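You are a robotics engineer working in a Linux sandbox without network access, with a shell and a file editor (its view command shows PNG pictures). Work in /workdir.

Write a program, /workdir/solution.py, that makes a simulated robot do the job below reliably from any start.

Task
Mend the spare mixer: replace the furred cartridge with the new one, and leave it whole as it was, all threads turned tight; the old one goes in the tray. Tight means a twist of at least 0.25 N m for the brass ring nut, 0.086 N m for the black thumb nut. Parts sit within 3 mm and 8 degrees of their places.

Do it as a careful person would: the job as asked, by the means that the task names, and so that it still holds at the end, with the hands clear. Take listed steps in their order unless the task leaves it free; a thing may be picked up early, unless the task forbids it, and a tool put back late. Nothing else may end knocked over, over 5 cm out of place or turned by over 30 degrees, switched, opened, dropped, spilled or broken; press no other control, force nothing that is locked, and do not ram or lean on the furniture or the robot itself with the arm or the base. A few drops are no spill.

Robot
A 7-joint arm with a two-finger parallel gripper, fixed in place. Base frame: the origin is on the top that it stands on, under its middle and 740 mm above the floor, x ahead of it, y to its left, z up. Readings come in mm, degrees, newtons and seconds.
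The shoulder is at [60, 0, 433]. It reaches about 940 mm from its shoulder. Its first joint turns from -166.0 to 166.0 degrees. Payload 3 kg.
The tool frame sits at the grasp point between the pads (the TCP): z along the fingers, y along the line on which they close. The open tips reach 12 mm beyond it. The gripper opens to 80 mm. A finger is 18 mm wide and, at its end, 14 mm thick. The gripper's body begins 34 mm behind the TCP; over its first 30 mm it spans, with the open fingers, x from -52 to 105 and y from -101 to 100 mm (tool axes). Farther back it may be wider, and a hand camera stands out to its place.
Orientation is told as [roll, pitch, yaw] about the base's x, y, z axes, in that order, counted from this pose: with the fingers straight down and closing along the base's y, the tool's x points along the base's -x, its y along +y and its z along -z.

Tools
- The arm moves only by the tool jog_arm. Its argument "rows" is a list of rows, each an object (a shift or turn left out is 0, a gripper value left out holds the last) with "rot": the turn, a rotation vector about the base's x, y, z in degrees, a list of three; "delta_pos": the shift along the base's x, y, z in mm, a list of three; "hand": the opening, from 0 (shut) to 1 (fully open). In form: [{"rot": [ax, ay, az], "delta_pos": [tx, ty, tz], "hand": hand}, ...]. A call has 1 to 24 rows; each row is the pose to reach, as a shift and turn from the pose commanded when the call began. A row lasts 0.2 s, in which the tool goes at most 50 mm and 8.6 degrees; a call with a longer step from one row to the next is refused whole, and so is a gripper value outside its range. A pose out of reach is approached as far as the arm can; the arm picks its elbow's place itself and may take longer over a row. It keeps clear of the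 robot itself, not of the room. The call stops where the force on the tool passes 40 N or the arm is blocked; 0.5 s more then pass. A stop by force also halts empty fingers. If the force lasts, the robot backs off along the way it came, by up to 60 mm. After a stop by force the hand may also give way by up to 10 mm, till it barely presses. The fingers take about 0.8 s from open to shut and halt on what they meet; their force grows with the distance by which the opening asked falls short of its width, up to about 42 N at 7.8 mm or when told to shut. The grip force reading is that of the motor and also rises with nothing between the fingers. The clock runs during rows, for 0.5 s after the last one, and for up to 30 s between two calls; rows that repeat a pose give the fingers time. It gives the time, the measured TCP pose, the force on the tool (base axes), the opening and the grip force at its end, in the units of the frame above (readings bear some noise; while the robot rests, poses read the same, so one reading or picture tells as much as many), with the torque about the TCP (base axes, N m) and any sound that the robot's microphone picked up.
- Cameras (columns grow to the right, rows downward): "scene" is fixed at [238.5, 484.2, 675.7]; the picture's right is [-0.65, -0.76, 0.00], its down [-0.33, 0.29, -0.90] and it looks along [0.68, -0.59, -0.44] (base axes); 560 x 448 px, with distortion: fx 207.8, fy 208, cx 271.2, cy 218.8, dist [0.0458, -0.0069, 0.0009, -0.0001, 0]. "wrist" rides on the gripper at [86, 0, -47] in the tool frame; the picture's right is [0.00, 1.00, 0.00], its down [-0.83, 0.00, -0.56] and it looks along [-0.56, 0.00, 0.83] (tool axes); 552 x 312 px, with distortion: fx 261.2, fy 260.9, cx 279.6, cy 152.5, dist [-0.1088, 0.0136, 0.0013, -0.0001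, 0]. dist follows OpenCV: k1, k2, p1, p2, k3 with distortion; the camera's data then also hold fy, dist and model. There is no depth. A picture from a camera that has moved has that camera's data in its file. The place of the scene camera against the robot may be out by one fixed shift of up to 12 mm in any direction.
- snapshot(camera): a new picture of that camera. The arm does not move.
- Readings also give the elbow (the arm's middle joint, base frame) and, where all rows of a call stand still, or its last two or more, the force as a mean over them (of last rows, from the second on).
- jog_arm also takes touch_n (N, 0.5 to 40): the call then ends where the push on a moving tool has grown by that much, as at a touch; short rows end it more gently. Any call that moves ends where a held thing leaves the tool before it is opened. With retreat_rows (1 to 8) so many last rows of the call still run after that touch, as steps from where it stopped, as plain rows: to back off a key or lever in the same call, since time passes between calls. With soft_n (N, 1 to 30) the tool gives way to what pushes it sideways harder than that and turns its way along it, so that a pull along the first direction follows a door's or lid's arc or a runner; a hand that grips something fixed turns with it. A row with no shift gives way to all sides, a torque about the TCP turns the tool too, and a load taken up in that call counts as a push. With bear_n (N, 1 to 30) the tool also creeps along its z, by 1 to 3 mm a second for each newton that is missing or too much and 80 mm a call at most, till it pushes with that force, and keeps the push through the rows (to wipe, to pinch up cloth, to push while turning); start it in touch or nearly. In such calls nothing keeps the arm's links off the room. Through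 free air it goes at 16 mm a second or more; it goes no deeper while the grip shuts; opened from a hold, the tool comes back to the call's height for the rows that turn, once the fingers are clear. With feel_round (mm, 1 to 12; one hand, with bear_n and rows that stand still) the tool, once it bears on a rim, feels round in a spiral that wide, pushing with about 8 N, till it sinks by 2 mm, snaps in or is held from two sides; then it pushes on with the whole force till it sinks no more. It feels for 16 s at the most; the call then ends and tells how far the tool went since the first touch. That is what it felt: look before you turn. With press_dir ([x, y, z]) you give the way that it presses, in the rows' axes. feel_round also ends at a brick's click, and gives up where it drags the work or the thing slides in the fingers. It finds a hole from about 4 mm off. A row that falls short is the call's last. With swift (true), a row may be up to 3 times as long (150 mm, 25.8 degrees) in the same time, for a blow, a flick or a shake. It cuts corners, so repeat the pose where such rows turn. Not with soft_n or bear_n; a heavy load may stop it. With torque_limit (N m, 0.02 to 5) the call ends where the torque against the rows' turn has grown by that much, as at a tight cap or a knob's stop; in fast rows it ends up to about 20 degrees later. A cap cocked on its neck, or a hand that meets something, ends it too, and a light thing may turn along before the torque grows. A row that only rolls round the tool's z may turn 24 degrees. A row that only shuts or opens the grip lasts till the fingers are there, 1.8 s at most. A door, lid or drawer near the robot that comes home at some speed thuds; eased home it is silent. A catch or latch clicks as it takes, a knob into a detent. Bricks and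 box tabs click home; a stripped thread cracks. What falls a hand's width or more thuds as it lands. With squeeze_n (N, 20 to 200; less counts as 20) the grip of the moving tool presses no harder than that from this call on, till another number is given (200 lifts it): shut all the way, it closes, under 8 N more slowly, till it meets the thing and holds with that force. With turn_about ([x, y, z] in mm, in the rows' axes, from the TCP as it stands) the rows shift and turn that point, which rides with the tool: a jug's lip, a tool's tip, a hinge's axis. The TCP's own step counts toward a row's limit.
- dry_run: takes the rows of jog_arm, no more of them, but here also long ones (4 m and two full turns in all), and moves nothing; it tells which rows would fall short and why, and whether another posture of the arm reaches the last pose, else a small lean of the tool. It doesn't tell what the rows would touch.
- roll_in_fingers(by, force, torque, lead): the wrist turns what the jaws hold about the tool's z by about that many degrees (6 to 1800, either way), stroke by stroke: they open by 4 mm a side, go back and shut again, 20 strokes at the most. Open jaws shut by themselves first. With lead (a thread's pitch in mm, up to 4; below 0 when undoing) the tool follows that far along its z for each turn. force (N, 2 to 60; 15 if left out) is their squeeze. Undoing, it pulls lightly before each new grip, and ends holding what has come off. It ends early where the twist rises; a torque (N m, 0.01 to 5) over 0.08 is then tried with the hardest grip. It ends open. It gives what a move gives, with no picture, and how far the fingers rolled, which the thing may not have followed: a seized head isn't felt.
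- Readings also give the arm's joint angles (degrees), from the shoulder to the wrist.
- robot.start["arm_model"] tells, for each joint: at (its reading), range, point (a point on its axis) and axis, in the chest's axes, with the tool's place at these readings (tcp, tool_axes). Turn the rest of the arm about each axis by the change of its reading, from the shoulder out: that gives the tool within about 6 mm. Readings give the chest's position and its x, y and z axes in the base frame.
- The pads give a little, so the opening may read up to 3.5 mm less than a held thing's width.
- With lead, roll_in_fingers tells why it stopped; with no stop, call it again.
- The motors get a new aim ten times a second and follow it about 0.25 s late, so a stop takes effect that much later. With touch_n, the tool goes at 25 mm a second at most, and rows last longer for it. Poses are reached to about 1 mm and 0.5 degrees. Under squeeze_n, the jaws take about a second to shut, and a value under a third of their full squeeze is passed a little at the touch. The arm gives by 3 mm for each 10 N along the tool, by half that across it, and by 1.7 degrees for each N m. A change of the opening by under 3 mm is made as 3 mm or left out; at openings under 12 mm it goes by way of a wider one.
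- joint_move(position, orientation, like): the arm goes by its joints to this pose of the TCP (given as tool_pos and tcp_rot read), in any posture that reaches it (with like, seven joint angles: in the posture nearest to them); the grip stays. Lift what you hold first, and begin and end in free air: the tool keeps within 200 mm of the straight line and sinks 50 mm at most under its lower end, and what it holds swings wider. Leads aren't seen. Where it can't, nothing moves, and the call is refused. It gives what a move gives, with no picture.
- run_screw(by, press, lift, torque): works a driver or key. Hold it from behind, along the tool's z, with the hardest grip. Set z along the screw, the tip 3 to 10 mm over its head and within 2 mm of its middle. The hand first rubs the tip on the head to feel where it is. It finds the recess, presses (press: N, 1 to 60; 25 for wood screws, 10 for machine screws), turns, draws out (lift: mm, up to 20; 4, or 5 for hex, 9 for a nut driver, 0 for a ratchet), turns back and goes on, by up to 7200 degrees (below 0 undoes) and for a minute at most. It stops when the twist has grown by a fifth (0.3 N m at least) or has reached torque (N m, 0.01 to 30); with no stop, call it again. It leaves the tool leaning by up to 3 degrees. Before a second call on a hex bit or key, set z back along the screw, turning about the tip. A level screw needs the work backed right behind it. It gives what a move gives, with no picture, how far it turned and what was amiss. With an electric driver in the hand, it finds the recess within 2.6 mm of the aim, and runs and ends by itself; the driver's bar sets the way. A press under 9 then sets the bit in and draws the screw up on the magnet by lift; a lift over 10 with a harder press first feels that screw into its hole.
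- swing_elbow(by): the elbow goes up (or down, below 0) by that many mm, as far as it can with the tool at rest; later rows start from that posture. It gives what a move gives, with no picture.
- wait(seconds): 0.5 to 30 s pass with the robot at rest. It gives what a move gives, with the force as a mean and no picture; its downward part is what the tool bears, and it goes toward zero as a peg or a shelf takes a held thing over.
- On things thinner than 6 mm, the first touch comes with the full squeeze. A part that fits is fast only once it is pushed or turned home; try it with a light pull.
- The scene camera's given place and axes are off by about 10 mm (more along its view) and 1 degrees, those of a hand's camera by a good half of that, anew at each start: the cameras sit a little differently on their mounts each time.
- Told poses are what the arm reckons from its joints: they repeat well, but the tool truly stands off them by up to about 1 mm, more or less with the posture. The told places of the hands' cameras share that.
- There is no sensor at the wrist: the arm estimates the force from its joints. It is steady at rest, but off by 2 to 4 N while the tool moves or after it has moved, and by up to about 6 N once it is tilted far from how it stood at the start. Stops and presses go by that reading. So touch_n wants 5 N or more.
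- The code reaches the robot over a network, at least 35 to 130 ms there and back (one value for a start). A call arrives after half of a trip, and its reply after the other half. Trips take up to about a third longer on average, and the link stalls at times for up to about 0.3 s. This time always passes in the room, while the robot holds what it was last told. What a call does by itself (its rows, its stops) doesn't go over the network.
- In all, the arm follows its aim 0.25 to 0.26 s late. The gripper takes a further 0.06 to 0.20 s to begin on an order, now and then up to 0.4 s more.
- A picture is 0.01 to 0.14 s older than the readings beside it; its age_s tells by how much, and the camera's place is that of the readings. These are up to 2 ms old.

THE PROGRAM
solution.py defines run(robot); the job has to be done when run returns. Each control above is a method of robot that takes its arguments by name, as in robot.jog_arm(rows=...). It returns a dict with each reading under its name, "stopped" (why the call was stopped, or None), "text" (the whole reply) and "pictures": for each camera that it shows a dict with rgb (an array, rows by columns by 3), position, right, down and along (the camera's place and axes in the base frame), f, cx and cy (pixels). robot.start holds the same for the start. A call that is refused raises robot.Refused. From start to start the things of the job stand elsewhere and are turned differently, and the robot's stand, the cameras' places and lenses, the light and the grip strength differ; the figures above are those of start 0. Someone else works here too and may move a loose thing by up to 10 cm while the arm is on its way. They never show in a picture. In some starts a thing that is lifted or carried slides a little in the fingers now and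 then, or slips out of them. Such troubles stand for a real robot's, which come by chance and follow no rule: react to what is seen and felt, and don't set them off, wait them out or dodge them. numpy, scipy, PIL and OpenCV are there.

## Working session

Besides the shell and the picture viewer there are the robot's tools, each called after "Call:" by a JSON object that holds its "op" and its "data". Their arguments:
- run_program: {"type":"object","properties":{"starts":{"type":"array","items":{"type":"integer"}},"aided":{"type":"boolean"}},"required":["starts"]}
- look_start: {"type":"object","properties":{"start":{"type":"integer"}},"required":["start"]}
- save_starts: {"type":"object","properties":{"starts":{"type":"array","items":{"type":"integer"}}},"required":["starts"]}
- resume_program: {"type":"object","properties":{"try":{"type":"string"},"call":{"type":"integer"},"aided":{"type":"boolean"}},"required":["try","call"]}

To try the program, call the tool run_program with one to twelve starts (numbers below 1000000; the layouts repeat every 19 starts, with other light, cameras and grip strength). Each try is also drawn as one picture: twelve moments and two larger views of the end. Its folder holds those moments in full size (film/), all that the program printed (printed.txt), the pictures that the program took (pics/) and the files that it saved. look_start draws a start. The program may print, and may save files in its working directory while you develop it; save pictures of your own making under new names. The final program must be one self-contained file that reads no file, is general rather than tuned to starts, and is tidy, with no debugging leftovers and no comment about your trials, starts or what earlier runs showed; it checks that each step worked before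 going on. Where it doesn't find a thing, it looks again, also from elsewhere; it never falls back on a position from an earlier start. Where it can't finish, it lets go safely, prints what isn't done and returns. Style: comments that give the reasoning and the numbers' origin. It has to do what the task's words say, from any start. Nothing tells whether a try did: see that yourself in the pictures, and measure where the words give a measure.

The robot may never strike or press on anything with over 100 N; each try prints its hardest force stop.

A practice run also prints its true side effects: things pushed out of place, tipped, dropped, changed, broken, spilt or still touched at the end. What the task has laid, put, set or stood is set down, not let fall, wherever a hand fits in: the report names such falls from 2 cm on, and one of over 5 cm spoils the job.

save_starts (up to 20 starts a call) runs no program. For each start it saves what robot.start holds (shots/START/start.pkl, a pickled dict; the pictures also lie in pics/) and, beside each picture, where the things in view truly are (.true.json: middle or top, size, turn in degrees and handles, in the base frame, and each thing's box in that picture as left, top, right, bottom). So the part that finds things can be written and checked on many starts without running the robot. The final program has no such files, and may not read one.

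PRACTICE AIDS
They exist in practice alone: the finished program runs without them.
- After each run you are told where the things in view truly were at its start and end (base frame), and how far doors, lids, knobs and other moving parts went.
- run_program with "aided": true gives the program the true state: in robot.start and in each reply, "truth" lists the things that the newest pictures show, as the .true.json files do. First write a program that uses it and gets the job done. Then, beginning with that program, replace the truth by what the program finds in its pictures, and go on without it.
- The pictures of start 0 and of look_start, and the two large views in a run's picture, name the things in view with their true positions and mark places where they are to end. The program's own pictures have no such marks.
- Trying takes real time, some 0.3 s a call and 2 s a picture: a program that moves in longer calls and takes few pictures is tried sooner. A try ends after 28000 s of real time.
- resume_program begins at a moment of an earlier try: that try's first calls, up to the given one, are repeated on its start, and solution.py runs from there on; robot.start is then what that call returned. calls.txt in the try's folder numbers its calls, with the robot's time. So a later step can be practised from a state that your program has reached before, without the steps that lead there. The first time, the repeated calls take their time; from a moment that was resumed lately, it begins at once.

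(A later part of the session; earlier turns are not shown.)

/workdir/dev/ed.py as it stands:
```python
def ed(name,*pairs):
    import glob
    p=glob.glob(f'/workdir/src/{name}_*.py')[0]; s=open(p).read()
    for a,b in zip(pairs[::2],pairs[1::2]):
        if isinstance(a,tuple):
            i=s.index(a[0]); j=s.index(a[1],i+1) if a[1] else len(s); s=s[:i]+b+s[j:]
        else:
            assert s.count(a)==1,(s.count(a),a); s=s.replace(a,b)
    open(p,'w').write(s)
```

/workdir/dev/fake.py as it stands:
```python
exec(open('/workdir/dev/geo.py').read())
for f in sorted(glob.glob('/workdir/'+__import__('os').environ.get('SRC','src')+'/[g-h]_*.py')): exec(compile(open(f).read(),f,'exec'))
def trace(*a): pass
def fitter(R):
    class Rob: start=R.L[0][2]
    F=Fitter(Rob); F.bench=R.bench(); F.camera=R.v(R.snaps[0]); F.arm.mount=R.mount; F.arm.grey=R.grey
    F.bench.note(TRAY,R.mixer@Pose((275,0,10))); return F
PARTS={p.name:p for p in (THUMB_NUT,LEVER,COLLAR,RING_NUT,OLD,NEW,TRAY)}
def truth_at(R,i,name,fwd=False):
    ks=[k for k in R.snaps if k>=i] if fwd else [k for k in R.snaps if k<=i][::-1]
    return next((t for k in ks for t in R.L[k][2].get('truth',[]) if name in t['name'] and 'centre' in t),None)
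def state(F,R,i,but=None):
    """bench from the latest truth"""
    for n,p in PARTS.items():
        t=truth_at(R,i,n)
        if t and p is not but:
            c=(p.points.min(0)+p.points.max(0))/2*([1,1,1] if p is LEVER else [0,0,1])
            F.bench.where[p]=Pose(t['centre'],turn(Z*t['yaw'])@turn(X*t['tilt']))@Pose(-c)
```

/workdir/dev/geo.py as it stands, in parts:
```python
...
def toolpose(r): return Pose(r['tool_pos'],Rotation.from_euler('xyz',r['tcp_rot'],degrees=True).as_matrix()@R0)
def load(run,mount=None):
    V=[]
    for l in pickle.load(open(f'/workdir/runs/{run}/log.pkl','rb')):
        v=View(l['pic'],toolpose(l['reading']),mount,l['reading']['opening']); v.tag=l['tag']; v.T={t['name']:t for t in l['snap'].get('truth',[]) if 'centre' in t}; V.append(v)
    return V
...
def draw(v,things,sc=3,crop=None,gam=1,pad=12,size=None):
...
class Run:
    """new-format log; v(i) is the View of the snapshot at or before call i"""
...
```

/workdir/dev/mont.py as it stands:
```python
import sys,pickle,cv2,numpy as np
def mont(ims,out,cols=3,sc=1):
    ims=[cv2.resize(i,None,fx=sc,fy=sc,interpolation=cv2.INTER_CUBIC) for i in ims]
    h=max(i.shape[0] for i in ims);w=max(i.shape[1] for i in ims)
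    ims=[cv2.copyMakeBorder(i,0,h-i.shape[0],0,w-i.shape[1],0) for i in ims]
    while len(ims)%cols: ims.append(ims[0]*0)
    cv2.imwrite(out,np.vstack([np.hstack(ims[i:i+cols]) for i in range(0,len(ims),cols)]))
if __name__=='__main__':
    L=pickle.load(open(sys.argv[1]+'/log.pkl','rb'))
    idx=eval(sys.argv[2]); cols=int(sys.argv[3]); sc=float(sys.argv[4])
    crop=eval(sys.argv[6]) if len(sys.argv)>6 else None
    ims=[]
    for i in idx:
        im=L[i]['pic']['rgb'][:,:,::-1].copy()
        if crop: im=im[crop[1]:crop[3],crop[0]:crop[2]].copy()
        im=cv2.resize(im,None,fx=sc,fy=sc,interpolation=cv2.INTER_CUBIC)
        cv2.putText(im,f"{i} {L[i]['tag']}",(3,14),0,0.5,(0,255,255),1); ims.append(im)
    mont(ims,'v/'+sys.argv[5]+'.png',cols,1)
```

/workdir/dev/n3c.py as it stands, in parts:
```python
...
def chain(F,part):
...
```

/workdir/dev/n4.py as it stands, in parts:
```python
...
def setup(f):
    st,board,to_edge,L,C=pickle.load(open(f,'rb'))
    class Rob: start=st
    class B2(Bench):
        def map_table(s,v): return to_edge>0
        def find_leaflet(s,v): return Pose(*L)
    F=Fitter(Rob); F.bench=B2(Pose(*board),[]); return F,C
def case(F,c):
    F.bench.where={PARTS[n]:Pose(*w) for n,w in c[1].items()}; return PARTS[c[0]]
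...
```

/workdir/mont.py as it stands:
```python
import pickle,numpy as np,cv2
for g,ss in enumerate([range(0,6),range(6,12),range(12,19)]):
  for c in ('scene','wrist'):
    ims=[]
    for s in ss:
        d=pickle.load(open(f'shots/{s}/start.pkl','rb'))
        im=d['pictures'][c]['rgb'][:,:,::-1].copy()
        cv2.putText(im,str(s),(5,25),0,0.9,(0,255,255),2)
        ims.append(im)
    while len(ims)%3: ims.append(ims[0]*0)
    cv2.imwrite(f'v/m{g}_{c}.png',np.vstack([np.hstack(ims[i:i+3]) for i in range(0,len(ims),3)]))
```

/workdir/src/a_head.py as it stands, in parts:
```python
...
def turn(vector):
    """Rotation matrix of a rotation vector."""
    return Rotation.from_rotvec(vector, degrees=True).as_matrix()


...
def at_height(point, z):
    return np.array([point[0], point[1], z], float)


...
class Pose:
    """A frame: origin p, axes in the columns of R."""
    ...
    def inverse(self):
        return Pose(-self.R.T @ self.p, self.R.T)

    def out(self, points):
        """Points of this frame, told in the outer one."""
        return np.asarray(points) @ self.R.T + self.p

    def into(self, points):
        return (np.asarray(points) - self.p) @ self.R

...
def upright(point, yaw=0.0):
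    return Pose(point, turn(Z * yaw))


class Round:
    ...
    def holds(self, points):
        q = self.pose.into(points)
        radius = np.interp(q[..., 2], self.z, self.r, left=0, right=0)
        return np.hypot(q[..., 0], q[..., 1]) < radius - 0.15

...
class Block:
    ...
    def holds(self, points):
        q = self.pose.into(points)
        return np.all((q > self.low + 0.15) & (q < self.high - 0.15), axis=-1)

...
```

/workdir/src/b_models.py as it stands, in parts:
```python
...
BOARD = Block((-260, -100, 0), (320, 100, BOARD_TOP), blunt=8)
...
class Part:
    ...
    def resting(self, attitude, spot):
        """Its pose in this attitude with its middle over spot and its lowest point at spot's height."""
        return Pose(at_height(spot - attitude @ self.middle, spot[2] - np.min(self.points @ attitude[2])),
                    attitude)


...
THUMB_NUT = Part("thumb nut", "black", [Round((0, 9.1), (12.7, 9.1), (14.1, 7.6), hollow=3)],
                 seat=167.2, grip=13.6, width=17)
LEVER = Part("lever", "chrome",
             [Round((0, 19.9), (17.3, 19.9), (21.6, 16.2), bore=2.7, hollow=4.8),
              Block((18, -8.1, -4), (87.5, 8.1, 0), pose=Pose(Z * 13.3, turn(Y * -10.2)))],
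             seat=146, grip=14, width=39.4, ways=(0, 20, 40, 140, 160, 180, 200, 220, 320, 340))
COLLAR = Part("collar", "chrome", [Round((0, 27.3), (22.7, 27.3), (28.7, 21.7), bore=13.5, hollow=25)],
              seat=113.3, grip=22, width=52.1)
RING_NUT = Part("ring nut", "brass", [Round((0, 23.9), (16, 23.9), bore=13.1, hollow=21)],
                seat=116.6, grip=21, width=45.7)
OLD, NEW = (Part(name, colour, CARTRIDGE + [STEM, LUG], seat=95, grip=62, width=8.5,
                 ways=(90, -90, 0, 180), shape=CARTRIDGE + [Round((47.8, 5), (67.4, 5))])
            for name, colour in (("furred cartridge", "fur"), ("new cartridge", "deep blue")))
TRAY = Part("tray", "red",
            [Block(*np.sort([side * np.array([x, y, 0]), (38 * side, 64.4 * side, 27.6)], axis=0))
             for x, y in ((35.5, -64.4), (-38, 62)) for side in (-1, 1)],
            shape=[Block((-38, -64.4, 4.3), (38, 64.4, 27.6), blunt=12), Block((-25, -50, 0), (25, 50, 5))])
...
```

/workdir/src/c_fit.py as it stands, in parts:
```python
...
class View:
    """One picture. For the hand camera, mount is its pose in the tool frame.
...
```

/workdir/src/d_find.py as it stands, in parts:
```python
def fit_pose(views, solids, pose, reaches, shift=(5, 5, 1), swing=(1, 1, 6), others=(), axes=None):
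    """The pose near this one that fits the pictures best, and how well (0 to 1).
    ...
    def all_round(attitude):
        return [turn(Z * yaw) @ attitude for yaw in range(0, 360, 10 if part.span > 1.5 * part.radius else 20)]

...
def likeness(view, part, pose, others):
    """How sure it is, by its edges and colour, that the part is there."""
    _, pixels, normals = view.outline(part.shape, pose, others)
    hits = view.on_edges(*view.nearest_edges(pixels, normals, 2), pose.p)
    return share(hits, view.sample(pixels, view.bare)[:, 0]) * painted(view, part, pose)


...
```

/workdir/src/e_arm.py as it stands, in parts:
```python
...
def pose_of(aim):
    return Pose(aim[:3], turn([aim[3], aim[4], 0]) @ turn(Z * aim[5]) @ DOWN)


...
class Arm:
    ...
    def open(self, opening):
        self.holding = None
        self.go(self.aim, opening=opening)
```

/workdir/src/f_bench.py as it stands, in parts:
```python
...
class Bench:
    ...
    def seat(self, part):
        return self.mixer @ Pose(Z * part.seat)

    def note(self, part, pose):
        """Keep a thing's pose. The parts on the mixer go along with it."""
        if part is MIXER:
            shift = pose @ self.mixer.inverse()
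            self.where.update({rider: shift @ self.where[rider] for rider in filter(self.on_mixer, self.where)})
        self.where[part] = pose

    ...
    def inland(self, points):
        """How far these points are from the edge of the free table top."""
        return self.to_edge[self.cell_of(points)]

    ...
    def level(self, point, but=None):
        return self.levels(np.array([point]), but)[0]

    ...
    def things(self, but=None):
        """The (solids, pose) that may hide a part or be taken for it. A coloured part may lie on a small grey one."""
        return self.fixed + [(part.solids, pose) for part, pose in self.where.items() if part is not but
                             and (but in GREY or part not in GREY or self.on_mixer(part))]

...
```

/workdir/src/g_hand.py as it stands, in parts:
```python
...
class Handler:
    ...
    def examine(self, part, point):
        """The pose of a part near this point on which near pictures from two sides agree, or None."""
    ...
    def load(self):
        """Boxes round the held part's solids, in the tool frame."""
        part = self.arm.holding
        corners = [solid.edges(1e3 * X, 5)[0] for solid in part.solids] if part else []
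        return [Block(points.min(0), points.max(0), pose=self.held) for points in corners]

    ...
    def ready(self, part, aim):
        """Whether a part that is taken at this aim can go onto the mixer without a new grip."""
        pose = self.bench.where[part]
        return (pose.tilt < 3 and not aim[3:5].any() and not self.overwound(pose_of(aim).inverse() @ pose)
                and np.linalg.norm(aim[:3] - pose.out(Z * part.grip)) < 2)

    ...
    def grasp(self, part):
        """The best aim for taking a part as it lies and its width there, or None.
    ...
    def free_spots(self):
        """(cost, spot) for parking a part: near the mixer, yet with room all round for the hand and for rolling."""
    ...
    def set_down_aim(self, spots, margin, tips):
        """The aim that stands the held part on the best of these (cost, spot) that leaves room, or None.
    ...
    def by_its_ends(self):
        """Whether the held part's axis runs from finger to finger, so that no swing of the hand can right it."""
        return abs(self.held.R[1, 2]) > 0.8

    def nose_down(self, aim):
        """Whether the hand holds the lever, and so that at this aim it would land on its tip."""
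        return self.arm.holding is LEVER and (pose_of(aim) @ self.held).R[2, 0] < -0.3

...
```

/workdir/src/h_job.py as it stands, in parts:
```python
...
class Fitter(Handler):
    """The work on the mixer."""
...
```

```bash
cd /workdir && cp old/final_057.py solution.py; nproc; free -g | head -2; ls runs/*/log.pkl | sed 's/runs\///; s/\/log.pkl//' | awk -F'start' '{print $2%19, $0}' | sort -n -s -k1,1 | awk '{a[$1]=a[$1]" "$2} END{for(k in a) print k, a[k]}' | sort -n | cut -c1-150; cat dev/geo.py | head -70; cat dev/n4.py
```

```text
2
               total        used        free      shared  buff/cache   available
Mem:               3           0           3           0           0           3
0  012_start19 015_start38 018_start57 019_start57 020_start76 027_start133 042_start171 052_start209 053_start209 054_start1026
1  012_start20 013_start20 014_start20 015_start39 018_start58 020_start77 022_start96 024_start115 024_start96 036_start153 040_start1008 054_start10
2  012_start21 015_start40 019_start59 020_start78 027_start135 036_start154 040_start154 054_start1028
3  002_start3 003_start3 004_start3 005_start3 006_start3 007_start3 008_start3 009_start3 010_start3 011_start3 013_start3 014_start3 015_start41 020
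4  012_start23 022_start99 023_start99 027_start137
5  012_start24 018_start62 021_start81 027_start138
6  012_start25 015_start44 017_start44 019_start63 025_start120 027_start139 047_start177 054_start1032 055_start1032
7  015_start45 019_start64 025_start121 027_start140 036_start159 047_start178
8  015_start46 019_start65 021_start84 022_start103 047_start179
9  012_start28 015_start47 017_start47 018_start47 021_start85 025_start123 028_start142 047_start180
10  012_start29 015_start48 019_start67 025_start124 028_start143 036_start162 047_start181 054_start1036
11  012_start30 014_start30 015_start49 020_start68 025_start125 028_start144 040_start163 047_start182
12  012_start31 018_start50 019_start50 020_start69 023_start107 025_start126 028_start145 040_start1000 040_start164 047_start183 058_start221
13  018_start51 020_start70 025_start127 028_start146 040_start1001 047_start184 054_start1020
14  018_start52 020_start71 025_start128 040_start1002 046_start1002 047_start185 054_start1021 058_start223
15  020_start72 021_start91 027_start129 028_start148 040_start1003 047_start186 054_start1022 058_start205
16  018_start54 020_start73 022_start92 023_start92 024_start111 027_start130 028_start149 040_start1004 047_start187 054_start1023
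17  019_start55 020_start74 022_start93 027_start131 040_start1005 047_start188 054_start1024 056_start1024
18  018_start56 020_start75 022_start94 024_start94 027_start132 028_start151 040_start1006 054_start1025
import sys,pickle,glob,json,copy
sys.path.insert(0,'/workdir/dev')
for f in sorted(glob.glob('/workdir/'+__import__('os').environ.get('SRC','src')+'/[a-f]_*.py')): exec(compile(open(f).read(),f,'exec'))
from mont import mont
R0=np.diag([-1.,1,-1])
def toolpose(r): return Pose(r['tool_pos'],Rotation.from_euler('xyz',r['tcp_rot'],degrees=True).as_matrix()@R0)
def load(run,mount=None):
    V=[]
    for l in pickle.load(open(f'/workdir/runs/{run}/log.pkl','rb')):
        v=View(l['pic'],toolpose(l['reading']),mount,l['reading']['opening']); v.tag=l['tag']; v.T={t['name']:t for t in l['snap'].get('truth',[]) if 'centre' in t}; V.append(v)
    return V
def moved(solids,z):
    out=[copy.copy(s) for s in solids]
    for s in out: s.pose=Pose((0,0,z))@s.pose
    return out
def draw(v,things,sc=3,crop=None,gam=1,pad=12,size=None):
    im=(255*(v.rgb[:,:,::-1]/255)**gam).astype('u1'); P=[v.outline(s,p)[1] for s,p in things]; A=np.vstack(P) if P else np.zeros((0,2))
    if crop is None: crop=(0,0,*v.size)
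    if crop=='auto':
        if not len(A): A=np.array([[0,0],v.size])
        c=(A.min(0)+A.max(0))/2; h=(A.max(0)-A.min(0)).max()/2+pad; crop=(max(0,int(c[0]-h)),max(0,int(c[1]-h)),int(c[0]+h),int(c[1]+h))
        if size: sc=size/(2*h)
    im=cv2.resize(im[crop[1]:crop[3],crop[0]:crop[2]],None,fx=sc,fy=sc,interpolation=cv2.INTER_CUBIC)
    for q in (A-crop[:2]+.5)*sc-.5: cv2.circle(im,(int(round(q[0]*4)),int(round(q[1]*4))),4,(0,255,0),-1,16,2)
    return im
from scipy.spatial import cKDTree
def cal(st):
    p,R,q,S=pickle.load(open('/workdir/dev/cal.pkl','rb'))[st]; return Pose(p,R),Pose(q,S)
def fitdims(make,P,items,reaches=(3,2,2),prior=3):
    """items: (view,pose,others)"""
    P=dict(P); K=list(P)
    for reach in reaches:
        J=[];r=[];W=[]
        for v,pose,oth in items:
            S=make(**P); pts,px,nm=v.outline(S,pose,oth,2)
            if not len(pts): continue
            off,w=v.nearest_edges(px,nm,reach); eye=pose.into(v.camera.p)
            def near(S):
                E=[s.edges(eye,.3) for s in S]; D=np.vstack([e[0] for e in E]); T=np.vstack([e[1] for e in E]); i=cKDTree(D).query(pts)[1]
                q=D[i]+T[i]*np.sum((pts-D[i])*T[i],1)[:,None]; return np.sum((v.project(pose.out(q))-px)*nm,1)
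            b=near(S); J.append(np.stack([(near(make(**{**P,k:P[k]+.1}))-b)/.1 for k in K],1)); r.append(-off); W.append(w)
        J=np.vstack(J); r=np.concatenate(r); W=np.concatenate(W); d=np.zeros(len(K))
        for sc in np.geomspace(reach,max(.4,reach/5),6):
            t=W/(1+((r+J@d)/sc)**2)**2; H=J.T@(J*t[:,None])+np.eye(len(K))/prior**2; d=-np.linalg.solve(H,J.T@(t*r))
        for k,x in zip(K,d): P[k]+=x
    sd=np.sqrt(np.diag(np.linalg.inv(H)))
    print(' '.join(f'{k}={P[k]:.1f}({s:.1f})' for k,s in zip(K,sd)),'score',np.mean(np.minimum(1,2*W)*(abs(r+J@d)<.8)).round(2)); return P
class Run:
    """new-format log; v(i) is the View of the snapshot at or before call i"""
    def __init__(s,name):
        s.dir=glob.glob(f'/workdir/runs/{name}')[0]; s.L=pickle.load(open(s.dir+'/log.pkl','rb')); s.snaps=[i for i,l in enumerate(s.L) if l[0]=='snapshot']
        s.mount=s.grey=None
        try: s.mount,s.mixer,s.grey=[Pose(*x) if isinstance(x,tuple) else x for x in pickle.load(open(f'/tmp/cal_{s.dir.split("/")[-1]}','rb'))]
        except FileNotFoundError:
            V=[s.v(i) for i in s.snaps[:7]]; b=find_board(V[:1]); q,_=find_mixer(V[:4],b); s.mixer,_=calibrate(V,q,[BOARD]+WHOLE,(5,3,2,2)); s.mount=V[0].mount; s.grey=board_grey(V[0],b)
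            pickle.dump([(s.mount.p,s.mount.R),(s.mixer.p,s.mixer.R),s.grey],open(f'/tmp/cal_{s.dir.split("/")[-1]}','wb'))
    def r(s,i): return next(l[2] for l in s.L[i::-1] if isinstance(l[2],dict) and 'tool_pos' in l[2])
    def v(s,i):
        i=max(k for k in s.snaps if k<=i); r=s.r(i); p=s.L[i][2]
        v=View(p['pictures']['wrist'],toolpose(r),s.mount,r['opening'],s.grey); v.T={t['name']:t for t in p.get('truth',[]) if 'centre' in t}; v.i=i; return v
    def bench(s): return Bench(s.mixer,[s.v(i) for i in s.snaps[:7]])
def lab(im,t): cv2.putText(im,str(t),(3,14),0,.5,(0,255,255)); return im
"""n4.py KIND [filter]: run get_at chain on cached cases (dev/n3c.py)"""
exec(open('/workdir/dev/n3.py').read().split('def one(')[0])
PARTS['mixer']=MIXER
def setup(f):
    st,board,to_edge,L,C=pickle.load(open(f,'rb'))
    class Rob: start=st
    class B2(Bench):
        def map_table(s,v): return to_edge>0
        def find_leaflet(s,v): return Pose(*L)
    F=Fitter(Rob); F.bench=B2(Pose(*board),[]); return F,C
def case(F,c):
    F.bench.where={PARTS[n]:Pose(*w) for n,w in c[1].items()}; return PARTS[c[0]]
def one(f):
    F,C=setup(f); out=''
    for i,c in enumerate(C): out+=' '*(i>0 and c[0]!=C[i-1][0])+chain(F,case(F,c))
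    return f[-7:-4]+' '+out
if __name__=='__main__':
    c=collections.Counter()
    for s in Pool(2).imap(one,sorted(glob.glob(f'/workdir/dev/cases/{sys.argv[1]}*'))): print(s,flush=True); c.update(''.join(s.split()[1:]))
    print(sorted(c.items()))
```

```bash
cd /workdir && sed -n 1,75p src/c_fit.py; cat runs/057_start223/pics/594_wrist.json
```

```text
# -------------------------------------------------------------------- seeing

class View:
    """One picture. For the hand camera, mount is its pose in the tool frame.

    grey is the colour that a grey thing as light as the board has in it; till the board
    has been seen, that of warm room light is taken.
    """

    def __init__(self, picture, tool=None, mount=None, opening=0.0, grey=None):
        self.grey = np.array([86.0, 78, 70]) if grey is None else grey
        self.rgb = picture["rgb"].astype(np.float32)
        self.soft = cv2.GaussianBlur(self.rgb, (0, 0), 0.7)
        self.size = np.array(self.rgb.shape[1::-1])
        self.focal = np.array([picture["f"], picture.get("fy", picture["f"])])
        self.middle = np.array([picture["cx"], picture["cy"]])
        self.dist = np.array(picture.get("dist", np.zeros(5)), float)
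        told = Pose(picture["position"], Rotation.from_matrix(
            np.c_[picture["right"], picture["down"], picture["along"]]).as_matrix())
        self.tool = tool or Pose()
        self.mount = mount or self.tool.inverse() @ told
        self.fingers = finger_solids(opening) if tool else []
        self.bare = np.ones(self.rgb.shape[:2], np.float32)     # 0 where known things show

    @property
    def camera(self):
        return self.tool @ self.mount

    def project(self, points, camera=None):
        q = (camera or self.camera).into(points)
        depth = np.maximum(q[..., 2], 1.0)
        x, y = np.clip(q[..., 0] / depth, -3, 3), np.clip(q[..., 1] / depth, -3, 3)
        k1, k2, p1, p2, k3 = self.dist
        rr = np.minimum(x * x + y * y, 4.0)      # the lens polynomial folds back far outside
        gain = 1 + rr * (k1 + rr * (k2 + rr * k3))
        u = x * gain + 2 * p1 * x * y + p2 * (rr + 2 * x * x)
        v = y * gain + p1 * (rr + 2 * y * y) + 2 * p2 * x * y
        return np.stack([u, v], -1) * self.focal + self.middle

    def on_level(self, pixels, z):
        """Where the rays through these pixels meet the level z."""
        lens = np.array([[self.focal[0], 0, self.middle[0]],
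                         [0, self.focal[1], self.middle[1]], [0, 0, 1]])
        flat = cv2.undistortPointsIter(np.array(pixels, float).reshape(-1, 1, 2), lens, self.dist,
                                       None, None, (cv2.TERM_CRITERIA_COUNT, 30, 0))[:, 0]
        camera = self.camera
        rays = np.c_[flat, np.ones(len(flat))] @ camera.R.T
        return camera.p + rays * ((z - camera.p[2]) / np.minimum(rays[:, 2:], -1e-3))

    def frames(self, pixels, border=3):
        return np.all((pixels >= border) & (pixels <= self.size - 1 - border), axis=-1)

    def sample(self, pixels, image=None):
        image = self.soft if image is None else image
        where = [pixels[..., 1], pixels[..., 0]]
        return np.stack([ndimage.map_coordinates(layer, where, order=1, mode="nearest")
                         for layer in np.atleast_3d(image).transpose(2, 0, 1)], -1)

    def paint(self, name, where=...):
        """How much each pixel has this colour, 0 to 1. Logs of colour ratios don't change with shade."""
        tone = np.log((self.soft[where] + 4) / self.grey)
        light = tone[..., 1]
        red, blue = tone[..., 0] - light, tone[..., 2] - light
        # The ramps lie between the measured (red, blue) of look-alikes: board (-0.25, 0.27),
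        # new cartridge (-0.5, 0.5, less in glare), wood (0.2, -0.2), brass (0.2, -1), tray
        # and lug (0.9, 0), fur (0.07, -0.18), plinth (-0.05, 0.07), chrome and black (0, 0).
        plain = (np.abs(blue - red), 0.28, 0.14)
        ramps = {
            "blue": [(blue - red, 0.2, 0.32)],
            "deep blue": [(blue - red, 0.57, 0.75)],
            "wood": [(red - blue, 0.15, 0.25), (np.abs(red + blue), 0.4, 0.25)],
            "brass": [(red + blue, -0.25, -0.5)],
            "red": [(red + blue, 0.15, 0.45), (red, 0.15, 0.35)],
{"position": [791.6, 325.2, 181.6], "right": [0.4079, -0.913, 0.0005], "down": [-0.7551, -0.3371, 0.5624], "along": [-0.5133, -0.2298, -0.8268], "f": 261.2, "cx": 279.6, "cy": 152.5, "fy": 260.9, "dist": [-0.1088, 0.0136, 0.0013, -0.0001, 0], "model": "radial", "age_s": 0.05}
```

```bash
cd /workdir && cat > dev/p1.py <<'EOF'
exec(open('/workdir/dev/fake.py').read())
R=Run('058_start223'); F=fitter(R); B=F.bench
i=R.snaps[0]; told=View(R.L[i][2]['pictures']['wrist'],toolpose(R.r(i))).mount
def pic(n,run='057_start223'):
    p=json.load(open(f'runs/{run}/pics/{n:03d}_wrist.json')); p['rgb']=cv2.imread(f'runs/{run}/pics/{n:03d}_wrist.png')[:,:,::-1]
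    cam=View(p).mount; return View(p,cam@told.inverse(),R.mount,80,R.grey)
state(F,R,len(R.L)-1); B.where[THUMB_NUT]=upright((432,8,10),0); B.where[TRAY]=upright((696.5,357,10),45); B.where[NEW]=B.seat(NEW); B.where[RING_NUT]=B.seat(RING_NUT)
def show(p): return f'{p.out(LEVER.middle).round(1)} tilt {p.tilt:.0f} x {p.R[:,0].round(2)}'
if __name__=='__main__':
  ims=[]
  for ns in ((451,454,457,462),(474,477),(488,491,495,497),(571,574,580,583),(594,597,600),(612,615,618)):
    q=list(ns); used=[]
    def look_at(part,point,sides):
        if not q: return None
        sides.append(0); used.append(pic(q.pop(0))); return used[-1]
    F.look_at=look_at
    g=Fitter.grounded
    def gr(part,pose,views):
        r=g(F,part,pose,views); o=B.things(part)
        print('  ',len(views),show(pose),[round(likeness(v,part,pose,o),2) for v in views],'->',show(r) if r is not pose else '',[round(likeness(v,part,r,o),2) for v in views]); return r
    F.grounded=gr
    p=F.examine(LEVER,np.array([660,268,25.])); print(ns,p and show(p))
    if p: ims+=[draw(v,[(LEVER.shape,p)],crop='auto',size=300,pad=25) for v in used[:2]]
  mont(ims,'v/p1.png',4,1)
EOF
time python dev/p1.py
```

```text
   1 [657.5 263.5  22. ] tilt 173 x [0.94 0.33 0.09] [0.45] ->  [0.45]
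   2 [658.6 265.5  24.4] tilt 162 x [0.8  0.51 0.3 ] [0.53, 0.49] ->  [0.53, 0.49]
(451, 454, 457, 462) [658.6 265.5  24.4] tilt 162 x [0.8  0.51 0.3 ]
   1 [746.3 361.2  17.7] tilt 28 x [-0.71 -0.7   0.03] [0.53] ->  [0.53]
   2 [656.8 265.4  25.5] tilt 166 x [0.7  0.67 0.24] [0.52, 0.32] ->  [0.52, 0.32]
(474, 477) None
   1 [661.2 270.5  25.4] tilt 28 x [0.67 0.74 0.02] [0.47] ->  [0.47]
   2 [657.5 267.4  25.4] tilt 8 x [0.75 0.65 0.09] [0.52, 0.28] ->  [0.52, 0.28]
   3 [658. 267.  31.] tilt 4 x [0.77 0.64 0.06] [0.26, 0.31, 0.45] ->  [0.26, 0.31, 0.45]
   4 [658.1 266.9  30.9] tilt 4 x [0.77 0.64 0.06] [0.25, 0.31, 0.46, 0.34] ->  [0.25, 0.31, 0.46, 0.34]
(488, 491, 495, 497) None
   1 [659.4 265.5  30. ] tilt 33 x [ 0.59  0.81 -0.  ] [0.52] ->  [0.52]
   2 [658.2 267.7  29.2] tilt 4 x [0.76 0.65 0.08] [0.33, 0.33] ->  [0.33, 0.33]
   3 [658.2 266.6  30.4] tilt 5 x [0.76 0.64 0.06] [0.25, 0.31, 0.42] ->  [0.25, 0.31, 0.42]
   4 [657.8 266.4  28. ] tilt 7 x [0.78 0.62 0.12] [0.27, 0.35, 0.28, 0.38] ->  [0.27, 0.35, 0.28, 0.38]
(571, 574, 580, 583) None
   1 [659.5 263.3  31.4] tilt 34 x [0.65 0.75 0.12] [0.49] ->  [0.49]
   2 [658.1 266.3  30.7] tilt 27 x [0.84 0.33 0.43] [0.65, 0.53] ->  [0.65, 0.53]
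(594, 597, 600) [658.1 266.3  30.7] tilt 27 x [0.84 0.33 0.43]
   1 [659.6 265.9  29.9] tilt 33 x [ 0.59  0.81 -0.01] [0.52] ->  [0.52]
   2 [657.9 266.2  30.4] tilt 25 x [0.53 0.74 0.41] [0.57, 0.61] ->  [0.57, 0.61]
(612, 615, 618) [657.9 266.2  30.4] tilt 25 x [0.53 0.74 0.41]
real	3m41.871s
user	3m49.121s
sys	0m0.367s
```

View /workdir/v/p1.png

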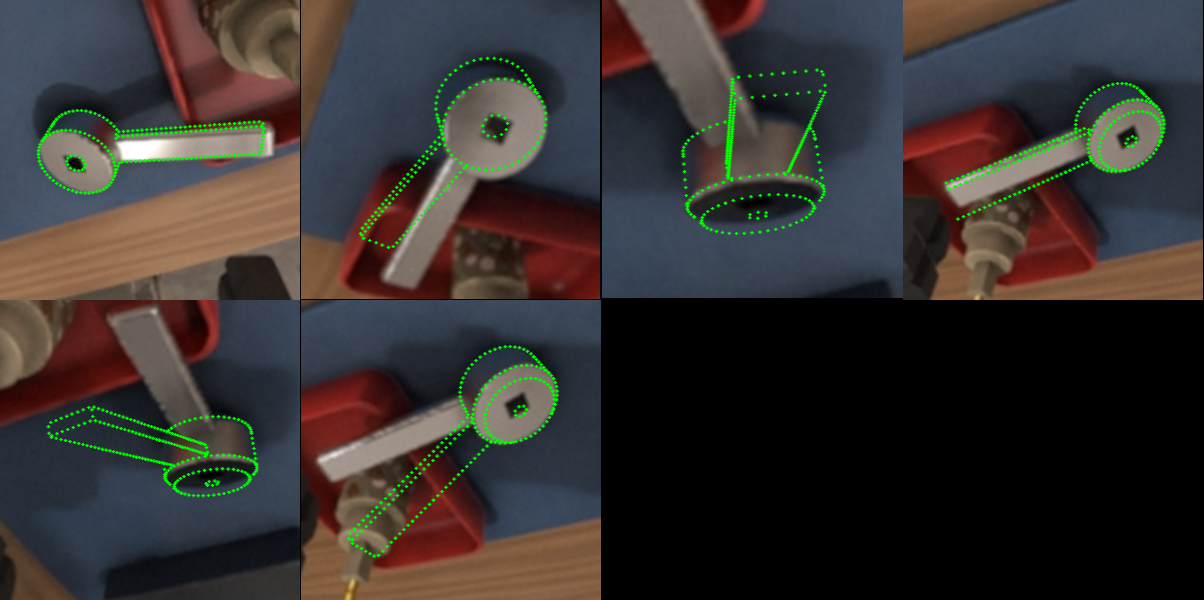

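```bash
cd /workdir && python - <<'EOF'
import sys; sys.path.insert(0,'/workdir/dev')
from ed import ed
ed('d','''        return [all_round(turn(X * roll) @ turn(Y * dip))
                for roll, dip in ((0, 0), (0, 20), (180, 5), (90, -10), (-90, -10), (30, 0), (-30, 0))]
''','''        return [all_round(turn(X * roll) @ turn(Y * dip))
                for roll, dip in ((0, 0), (0, 20), (180, 5), (180, 27), (90, -10), (-90, -10), (30, 0), (-30, 0))]
''','''The hub alone fits however it is turned."""''','''The hub alone fits turned any way, even over."""''',
'''    guesses = [pose @ upright((0, 0, 0), spin) for spin in range(0, 360, 6)]
    return max((fit_pose(views, LEVER''','''    guesses = [end @ upright((0, 0, 0), spin) for end in either_way_up(LEVER, pose) for spin in range(0, 360, 6)]
    return max((fit_pose(views, LEVER''',
'''def turn_to_handle(''','''def either_way_up(part, pose):
    return pose, pose @ Pose(2 * part.middle, turn(X * 180))


def turn_to_handle(''',
'''    ends, votes = [pose, pose @ Pose(2 * THUMB_NUT.middle, turn(X * 180))], [0, 0]''','''    ends, votes = either_way_up(THUMB_NUT, pose), [0, 0]''')
EOF
time python dev/p1.py
```

```text
   1 [659.1 267.2  25.8] tilt 153 x [0.69 0.56 0.45] [0.77] ->  [0.77]
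   2 [659.1 267.6  26.5] tilt 153 x [0.69 0.57 0.46] [0.71, 0.67] ->  [0.71, 0.67]
(451, 454, 457, 462) [659.1 267.6  26.5] tilt 153 x [0.69 0.57 0.46]
   1 [659.  266.8  27.4] tilt 153 x [0.69 0.56 0.46] [0.74] ->  [0.74]
   2 [659.  267.   26.9] tilt 153 x [0.69 0.57 0.45] [0.71, 0.75] ->  [0.71, 0.75]
(474, 477) [659.  267.   26.9] tilt 153 x [0.69 0.57 0.45]
   1 [656.4 266.9  24.2] tilt 152 x [0.69 0.55 0.47] [0.7] ->  [0.7]
   2 [659.3 267.9  26.8] tilt 153 x [0.69 0.56 0.46] [0.54, 0.79] ->  [0.54, 0.79]
(488, 491, 495, 497) [659.3 267.9  26.8] tilt 153 x [0.69 0.56 0.46]
   1 [658.8 268.4  25.7] tilt 152 x [0.69 0.56 0.47] [0.76] ->  [0.76]
   2 [659.1 267.5  26.7] tilt 152 x [0.68 0.55 0.47] [0.69, 0.63] ->  [0.69, 0.63]
(571, 574, 580, 583) [659.1 267.5  26.7] tilt 152 x [0.68 0.55 0.47]
   1 [655.9 266.9  23.8] tilt 152 x [0.69 0.55 0.47] [0.7] ->  [0.7]
   2 [659.4 267.7  26.8] tilt 153 x [0.69 0.56 0.46] [0.56, 0.79] ->  [0.56, 0.79]
(594, 597, 600) [659.4 267.7  26.8] tilt 153 x [0.69 0.56 0.46]
   1 [656.6 266.5  24. ] tilt 152 x [0.69 0.55 0.47] [0.56] ->  [0.56]
   2 [659.4 267.8  26.5] tilt 153 x [0.69 0.56 0.46] [0.43, 0.77] ->  [0.43, 0.77]
(612, 615, 618) [659.4 267.8  26.5] tilt 153 x [0.69 0.56 0.46]
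real	2m25.882s
user	2m27.304s
sys	0m0.355s
```

View /workdir/v/p1.png

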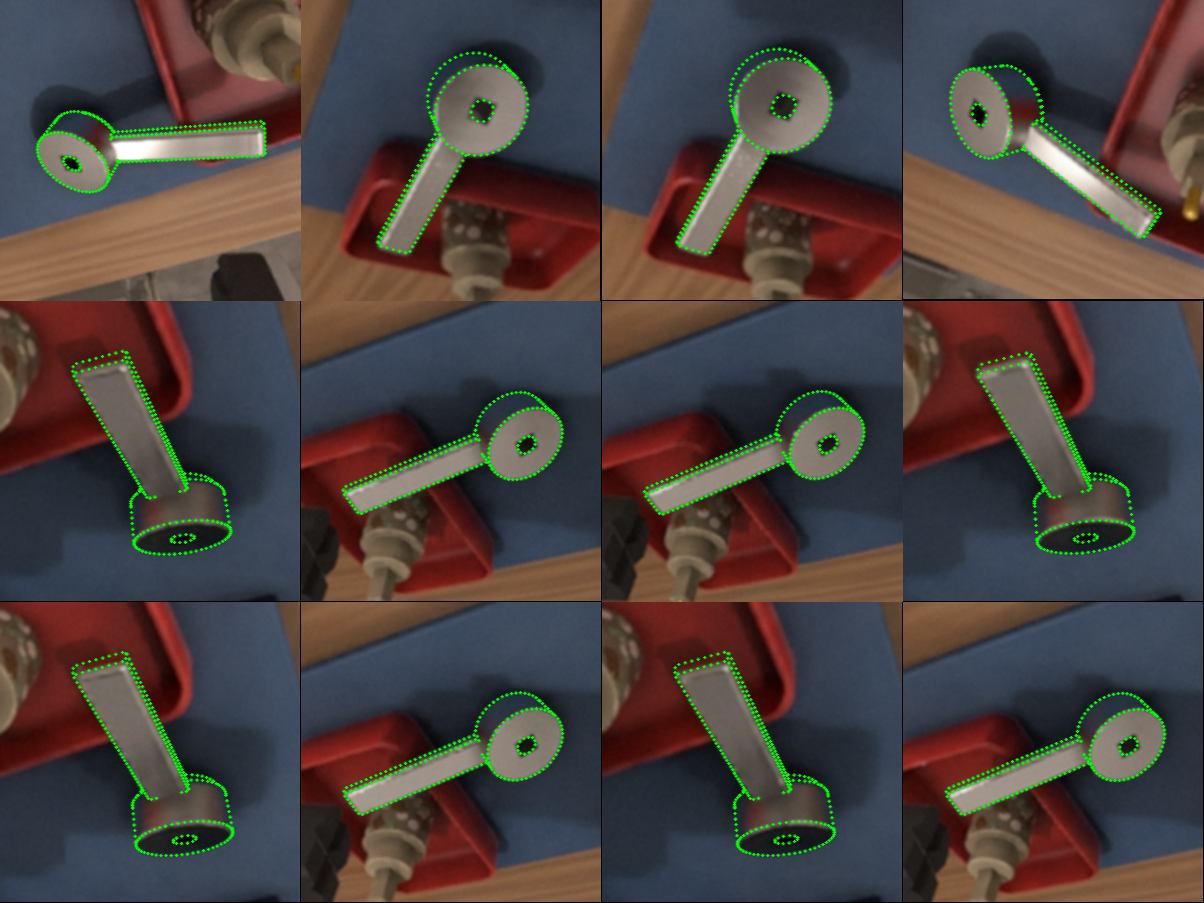

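```bash
cd /workdir; ls dev/cases; cat dev/n3c.py; cat dev/n3.py | head -40; cat src/e_arm.py | sed -n 1,120p
```

```text
board_047_start177.pkl
board_047_start180.pkl
board_047_start181.pkl
board_047_start184.pkl
board_047_start186.pkl
board_047_start187.pkl
leaf_042_start171.pkl
leaf_047_start177.pkl
leaf_047_start178.pkl
leaf_047_start179.pkl
leaf_047_start180.pkl
leaf_047_start181.pkl
leaf_047_start182.pkl
leaf_047_start183.pkl
leaf_047_start184.pkl
leaf_047_start185.pkl
leaf_047_start186.pkl
leaf_047_start187.pkl
leaf_047_start188.pkl
mixer_047_start177.pkl
mixer_047_start180.pkl
mixer_047_start181.pkl
mixer_047_start184.pkl
mixer_047_start186.pkl
mixer_047_start187.pkl
"""parts that have rolled against something: can get_at reach them?  n3.py KIND RUNS"""
exec(open('/workdir/dev/fake.py').read())
from multiprocessing import Pool
import time,collections
def chain(F,part):
    B=F.bench
    for k in range(6):
        if F.grasp(part): return str(k)
        n=F.nudge(part)
        if not n: return 'X'*(k==0) or 'Y'
        d=(n[1]-n[0])[:3]; B.note(part,Pose(d*(1-6/np.linalg.norm(d)))@B.where[part])
        p=B.where[part]; m=p.out(part.middle); B.note(part,part.resting(p.R,at_height(m,np.nan_to_num(B.level(m)))))
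    return 'L'
def one(run):
    kind=sys.argv[1]
    R=Run(run); F=fitter(R); B=F.bench; rng=np.random.default_rng(int(run[9:])); out=[]; CASES=[]
    t=truth_at(R,R.snaps[0],'new'); B.note(NEW,upright(at_height(np.array(t['centre']),B.level(np.array(t['centre']))),0))
    for part,tilts in ((THUMB_NUT,(90,90,90,0,180)),(LEVER,(0,180)),(COLLAR,(0,90,180)),(RING_NUT,(0,90)),(OLD,(90,90,90))):
        res=''
        def hit(pose):
            for i,(S,pl) in enumerate(B.things(part)+[([BOARD],B.board)]):
                if any(s.holds(pl.into(pose.out(part.points)+.3*Z)).any() for s in S):
                    return 'leaf' if S[0] is LEAFLET else 'board' if S[0] is BOARD else 'stand' if S is STAND else 'tray' if S is TRAY.solids else 'mixer' if S is MIXER.solids else 'part'
        for tilt in tilts:
            for tries in range(300):
                p=R.mixer.out(rng.uniform([-160,-130,0],[200,160,0])); d=towards(rng.uniform(0,360))
                pose=part.resting(turn(Z*rng.uniform(0,360))@turn(X*tilt),at_height(p,np.nan_to_num(B.level(p))))
                if hit(pose) or B.inland(p)<10: continue
                h=None
                for step in (10,1):
                  for k in range(60):
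                    m=pose.out(part.middle)+d*step; z=np.nan_to_num(B.levels(pose.out(part.points))).max()
                    nxt=part.resting(pose.R,at_height(m,min(z,pose.out(part.points)[:,2].min())))
                    if h:=hit(nxt): break
                    pose=nxt
                if h==kind and (B.inland(pose.out(part.middle)+circle(15))>0).any() and (kind!='leaf' or B.fixed[1][1].into(pose.p)[1]<20): break
            else: res+='-'; continue
            B.note(part,pose); CASES.append((part.name,{q.name:(w.p,w.R) for q,w in B.where.items()})); res+='c'
        out.append(res)
        B.note(part,B.seat(part)); p=part
        aim=F.grip_aim(p,easiest(B.mixer.yaw,B.mixer.p)); F.held=pose_of(aim).inverse()@B.where[p]; F.arm.holding,F.arm.width=p,p.width
        B.note(p,pose_of(F.set_down_aim(F.free_spots(),8,(0,)))@F.held); F.arm.holding=None
    L=B.fixed[1][1]; st={k:v for k,v in R.L[0][2].items() if k!='pictures'}
    pickle.dump((st,(B.board.p,B.board.R),B.to_edge,(L.p,L.R),CASES),open(f'/workdir/dev/cases/{kind}_{run}.pkl','wb'))
    return run+' '+' '.join(out)
if __name__=='__main__':
    c=collections.Counter()
    for s in Pool(2).imap(one,sys.argv[2:]): print(s,flush=True); c.update(''.join(s.split()[1:]))
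    print(sorted(c.items()))
"""parts that have rolled against something: can get_at reach them?  n3.py KIND RUNS"""
exec(open('/workdir/dev/fake.py').read())
from multiprocessing import Pool
import time,collections
def chain(F,part):
    B=F.bench
    for k in range(6):
        if F.grasp(part): return str(k)
        n=F.nudge(part)
        if not n: return 'X'*(k==0) or 'Y'
        d=(n[1]-n[0])[:3]; B.note(part,Pose(d*(1-6/np.linalg.norm(d)))@B.where[part])
        p=B.where[part]; m=p.out(part.middle); B.note(part,part.resting(p.R,at_height(m,np.nan_to_num(B.level(m)))))
    return 'L'
def one(run):
    kind=sys.argv[1]
    R=Run(run); F=fitter(R); B=F.bench; rng=np.random.default_rng(int(run[9:])); out=[]
    t=truth_at(R,R.snaps[0],'new'); B.note(NEW,upright(at_height(np.array(t['centre']),B.level(np.array(t['centre']))),0))
    for part,tilts in ((THUMB_NUT,(90,90,90,0,180)),(LEVER,(0,180)),(COLLAR,(0,90,180)),(RING_NUT,(0,90)),(OLD,(90,90,90))):
        res=''
        def hit(pose):
            for i,(S,pl) in enumerate(B.things(part)+[([BOARD],B.board)]):
                if any(s.holds(pl.into(pose.out(part.points)+.3*Z)).any() for s in S):
                    return 'leaf' if S[0] is LEAFLET else 'board' if S[0] is BOARD else 'stand' if S is STAND else 'tray' if S is TRAY.solids else 'mixer' if S is MIXER.solids else 'part'
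        for tilt in tilts:
            for tries in range(300):
                p=R.mixer.out(rng.uniform([-160,-130,0],[200,160,0])); d=towards(rng.uniform(0,360))
                pose=part.resting(turn(Z*rng.uniform(0,360))@turn(X*tilt),at_height(p,np.nan_to_num(B.level(p))))
                if hit(pose) or B.inland(p)<10: continue
                h=None
                for step in (10,1):
                  for k in range(60):
                    m=pose.out(part.middle)+d*step; z=np.nan_to_num(B.levels(pose.out(part.points))).max()
                    nxt=part.resting(pose.R,at_height(m,min(z,pose.out(part.points)[:,2].min())))
                    if h:=hit(nxt): break
                    pose=nxt
                if h==kind and (B.inland(pose.out(part.middle)+circle(15))>0).any() and (kind!='leaf' or B.fixed[1][1].into(pose.p)[1]<20): break
            else: res+='-'; continue
            B.note(part,pose); res+=chain(F,part)
        out.append(res)
        B.note(part,B.seat(part)); p=part


# -------------------------------------------------------------------- moving
# A pose of the hand is kept as an aim: [x, y, z, lean about x, lean about y, yaw]. The
# yaw isn't wrapped, since it tells how far the wrist is wound.

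DOWN = np.diag([-1.0, 1, -1])       # the tool's axes with no lean and no yaw
WIDE = 80.0                         # the full opening
WRIST = 65.0                        # its radius, from pictures of the arm


def aim_at(point, yaw, lean=(0, 0)):
    return np.array([*point, *lean[:2], yaw], float)


def raised(aim, by):
    return aim + aim_at(Z * by, 0)


def backed(aim, by):
    """An aim so far behind this one, along the fingers."""
    return aim - aim_at(pose_of(aim).R[:, 2] * by, 0)


def pose_of(aim):
    return Pose(aim[:3], turn([aim[3], aim[4], 0]) @ turn(Z * aim[5]) @ DOWN)


def easy_yaw(point):
    """The hand's yaw over this point with the last joint in mid range (-209 to 119)."""
    return heading(point - SHOULDER) + 45


def easiest(yaw, point):
    """This yaw, give or take whole turns, with the wrist wound least."""
    return easy_yaw(point) + wrap(yaw - easy_yaw(point))


def aim_of(pose, near_yaw):
    hinge = np.cross(-Z, pose.R[:, 2])
    lean = hinge * (180 - pose.tilt) / max(np.linalg.norm(hinge), 1e-9)
    yaw = heading((turn(-lean) @ pose.R @ DOWN)[:, 0])
    return aim_at(pose.p, near_yaw + wrap(yaw - near_yaw), lean)


def stops(start, aim, step):
    """Aims on the straight way to this one: step mm apart at most, and within what a row may turn."""
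    way = aim - start
    only_rolls = np.abs(way[:5]).max() < 1e-6 and np.abs(aim[3:5]).max() < 1e-6
    rows = int(max(np.linalg.norm(way[:3]) / step, np.linalg.norm(way[3:]) / (22 if only_rolls else 7.5))) + 1
    return list(np.linspace(start, aim, rows + 1)[1:])


class Joints:
    """The arm's kinematics, from the model that the robot tells."""

    def __init__(self, start):
        model = start["arm_model"]
        chest = Pose(start["chest position"], np.transpose(start["chest axes"]))
        self.at, self.range = np.array(model["at"]), np.array(model["range"])
        self.points, self.axes = chest.out(model["point"]), np.array(model["axis"]) @ chest.R.T
        self.tool = chest @ Pose(model["tcp"], np.transpose(model["tool_axes"]))

    def forward(self, angles):
        """The tool's pose at these angles, and a point and the direction of each joint's axis."""
        link, points, axes = Pose(), [], []
        for point, axis, change in zip(self.points, self.axes, angles - self.at):
            points.append(link.out(point))
            axes.append(link.R @ axis)
            link = link @ Pose(point, turn(axis * change)) @ Pose(-point)
        return link @ self.tool, points, axes

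    def posture(self, aim):
        """The joint angles for an aim, with the elbow straight up; None out of reach."""
        goal, bearing = pose_of(aim), heading(aim[:3] - SHOULDER)
        angles = np.array([bearing, 15, 0, 130, 0, 55, bearing - aim[5]])
        moving = [0, 1, 3, 4, 5, 6]
        for _ in range(25):
            tool, points, axes = self.forward(angles)
            miss = np.r_[goal.p - tool.p, turn_vector(goal.R @ tool.R.T)]
            if np.abs(miss).max() < 0.2:
                inside = (angles > self.range[:, 0] + 8) & (angles < self.range[:, 1] - 8)
                # The arm is stretched with its elbow at 27 degrees.
                return angles.tolist() if inside.all() and angles[3] > 42 else None
            slopes = np.c_[np.radians(np.cross(axes, tool.p - points)), axes].T
            step = np.linalg.lstsq(slopes[:, moving], miss, rcond=1e-4)[0]
            angles[moving] += step * min(1, 20 / np.abs(step).max())
        return None

    def wrist(self, angles):
        """The middles of balls of radius WRIST round the wrist and the forearm, which bulges out along joint 6."""
        _, points, axes = self.forward(angles)
        return points[5] + np.array([(0, 0), (0, 55), (-100, 70), (-200, 20)]) @ axes[4:6]

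    def awkward(self, aim):
        """Whether the wrist is bent inward and aside at once here, so that it would flip over as the hand rises."""
        angles = self.posture(aim)
        outward, aside, _ = angles[5] * towards(angles[4])
        return outward < 0 and abs(aside) > 6


class Arm:
    """The robot's controls in terms of aims. It keeps the aim last given, since rows count from that."""

    def __init__(self, robot):
        self.robot = robot
        self.joints = Joints(robot.start)
        self.reply = robot.start
        self.aim = self.at
        self.holding, self.width = None, 0.0    # the part in the fingers, and the opening on it
        self.heard = ""
        self.barred = []                    # aims that have failed
        self.mount = self.grey = None       # of the hand camera, once they are known

    @property
    def pose(self):
        attitude = Rotation.from_euler("xyz", self.reply["tcp_rot"], degrees=True).as_matrix()
        return Pose(self.reply["tool_pos"], attitude @ DOWN)

    @property
```

```bash
cd /workdir && timeout 550 python dev/n3c.py leaf 040_start1008 054_start1028 027_start137 027_start138 054_start1025 $(ls runs/*/log.pkl | sed 's/runs\///; s/\/log.pkl//' | awk -F'start' '$2%19==3' | tail -1); cat > dev/p2.py <<'EOF'
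"""upside-down lever: planning chain"""
exec(open('/workdir/dev/n4.py').read().split('def one(f)')[0])
def lever_chain(F):
    B=F.bench; part=LEVER; log=''; F.arm.barred=[]
    for k in range(6):
        c=chain(F,part)
        if not c.isdigit(): return log+'G'
        log+='n'*int(c)
        aim,w=F.grasp(part)
        if F.ready(part,aim): return log+'.'
        log+='h'*(w==16)
        F.held=pose_of(aim).inverse()@B.where[part]; F.arm.holding,F.arm.width=part,w; F.arm.aim=aim
        a=F.set_down_aim(F.free_spots(),8,(0,))
        if a is None: log+='R'; F.arm.barred.append(aim); F.arm.holding=None; continue
        nose=F.nose_down(a); F.arm.holding=None
        pose=pose_of(a)@F.held; m=pose.out(part.middle); t=pose.tilt; off=np.degrees(np.arcsin(abs(F.held.R[1,0])))
        h=np.cross(pose.R[:,2],Z); h/=max(np.linalg.norm(h),1e-9)
        if nose:
            tip=min(pose.out(LEVER.points),key=lambda p:p[2]); A=turn(h*t)@pose.R; m=tip+turn(h*t)@(m-tip); log+=f'v{t:.0f}/{off:.0f}>'
        elif t<60 or F.by_its_ends(): A=turn(h*t)@pose.R; log+=f'{t:.0f}>'
        elif t>160: A=pose.R; log+=f'{t:.0f}>'
        else: return log+f'^{t:.0f}?'
        B.note(part,part.resting(A,at_height(m,B.level(m))))
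    return log+'L'
def prep(f):
    F,C=setup(f); B=F.bench; case(F,next(c for c in C if c[0]!='thumb nut'))
    for p in (NEW,RING_NUT,COLLAR): B.where[p]=B.seat(p)
    B.note(OLD,B.where[TRAY]@Pose(4*Z)); return F
def one(f):
    F=prep(f); B=F.bench; part=LEVER; n=int(f.split('start')[1][:-4]); rng=np.random.default_rng(n); res=[]; t0=time.time()
    def hit(pose): return any(s.holds(pl.into(pose.out(part.points)+.3*Z)).any() for S,pl in B.things(part)+[([BOARD],B.board)] for s in S)
    while len(res)<4:
        p=B.board.out(rng.uniform([-160,-130,0],[200,160,0]))
        pose=part.resting(turn(Z*rng.uniform(0,360))@turn(X*180)@turn(Y*4.2),at_height(p,np.nan_to_num(B.level(p))))
        if hit(pose) or B.inland(p)<20: continue
        B.note(part,pose); res.append(lever_chain(F))
    return f'{n%19:2d} {n} {time.time()-t0:.0f}s  '+'  '.join(res)
if __name__=='__main__':
    for s in Pool(2).imap(one,[f for f in sorted(glob.glob('/workdir/dev/cases/leaf*')) if not sys.argv[1:] or f.split('start')[1][:-4] in sys.argv]): print(s,flush=True)
EOF
```

```text
040_start1008 ccccc cc ccc cc ccc
054_start1028 ccccc cc ccc cc ccc
027_start137 ccccc cc ccc cc ccc
027_start138 ccccc cc ccc cc ccc
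054_start1025 ccccc cc ccc cc ccc
054_start1029 ccccc cc ccc cc ccc
[('c', 90)]
```

```bash
cd /workdir && OMP_NUM_THREADS=1 timeout 570 python dev/p2.py
```

```text
 4 137 13s  ^100?  v69/40>.  v92/20>.  v78/40>.
 5 138 10s  v112/20>.  v99/0>.  v81/40>.  v69/20>.
 1 1008 9s  ^80?  v82/20>.  ^98?  v102/40>.
 0 171 16s  v75/0>.  nv91/20>.  ^80?  ^96?
 6 177 9s  ^99?  v87/40>.  v82/20>.  v102/40>.
 7 178 10s  ^94?  v97/0>.  v70/20>.  v102/0>.
 8 179 11s  ^95?  v81/40>.  v74/40>.  v81/40>.
 9 180 16s  h^71?  v111/40>.  ^95?  v92/40>.
10 181 18s  v96/40>.  ^88?  G  ^94?
11 182 34s  v80/20>.  h^65?  nv91/20>.  nnn^114?
12 183 7s  ^98?  v88/20>.  v83/40>.  v77/20>.
13 184 8s  v82/20>.  v81/40>.  ^116?  v82/20>.
14 185 9s  h^75?  ^88?  ^83?  v79/0>.
15 186 13s  v94/0>.  v110/20>.  n^96?  v81/40>.
16 187 23s  ^111?  v87/20>.  h^68?  nhv115/0>.
17 188 14s  v101/20>0>.  h^87?  n^109?  v84/40>.
18 1025 17s  ^117?  v91/20>.  v92/40>.  nnh^93?
 2 1028 13s  h^98?  h^84?  h^87?  ^94?
 3 1029 10s  v89/40>.  v96/0>.  v100/20>.  v82/40>.
```

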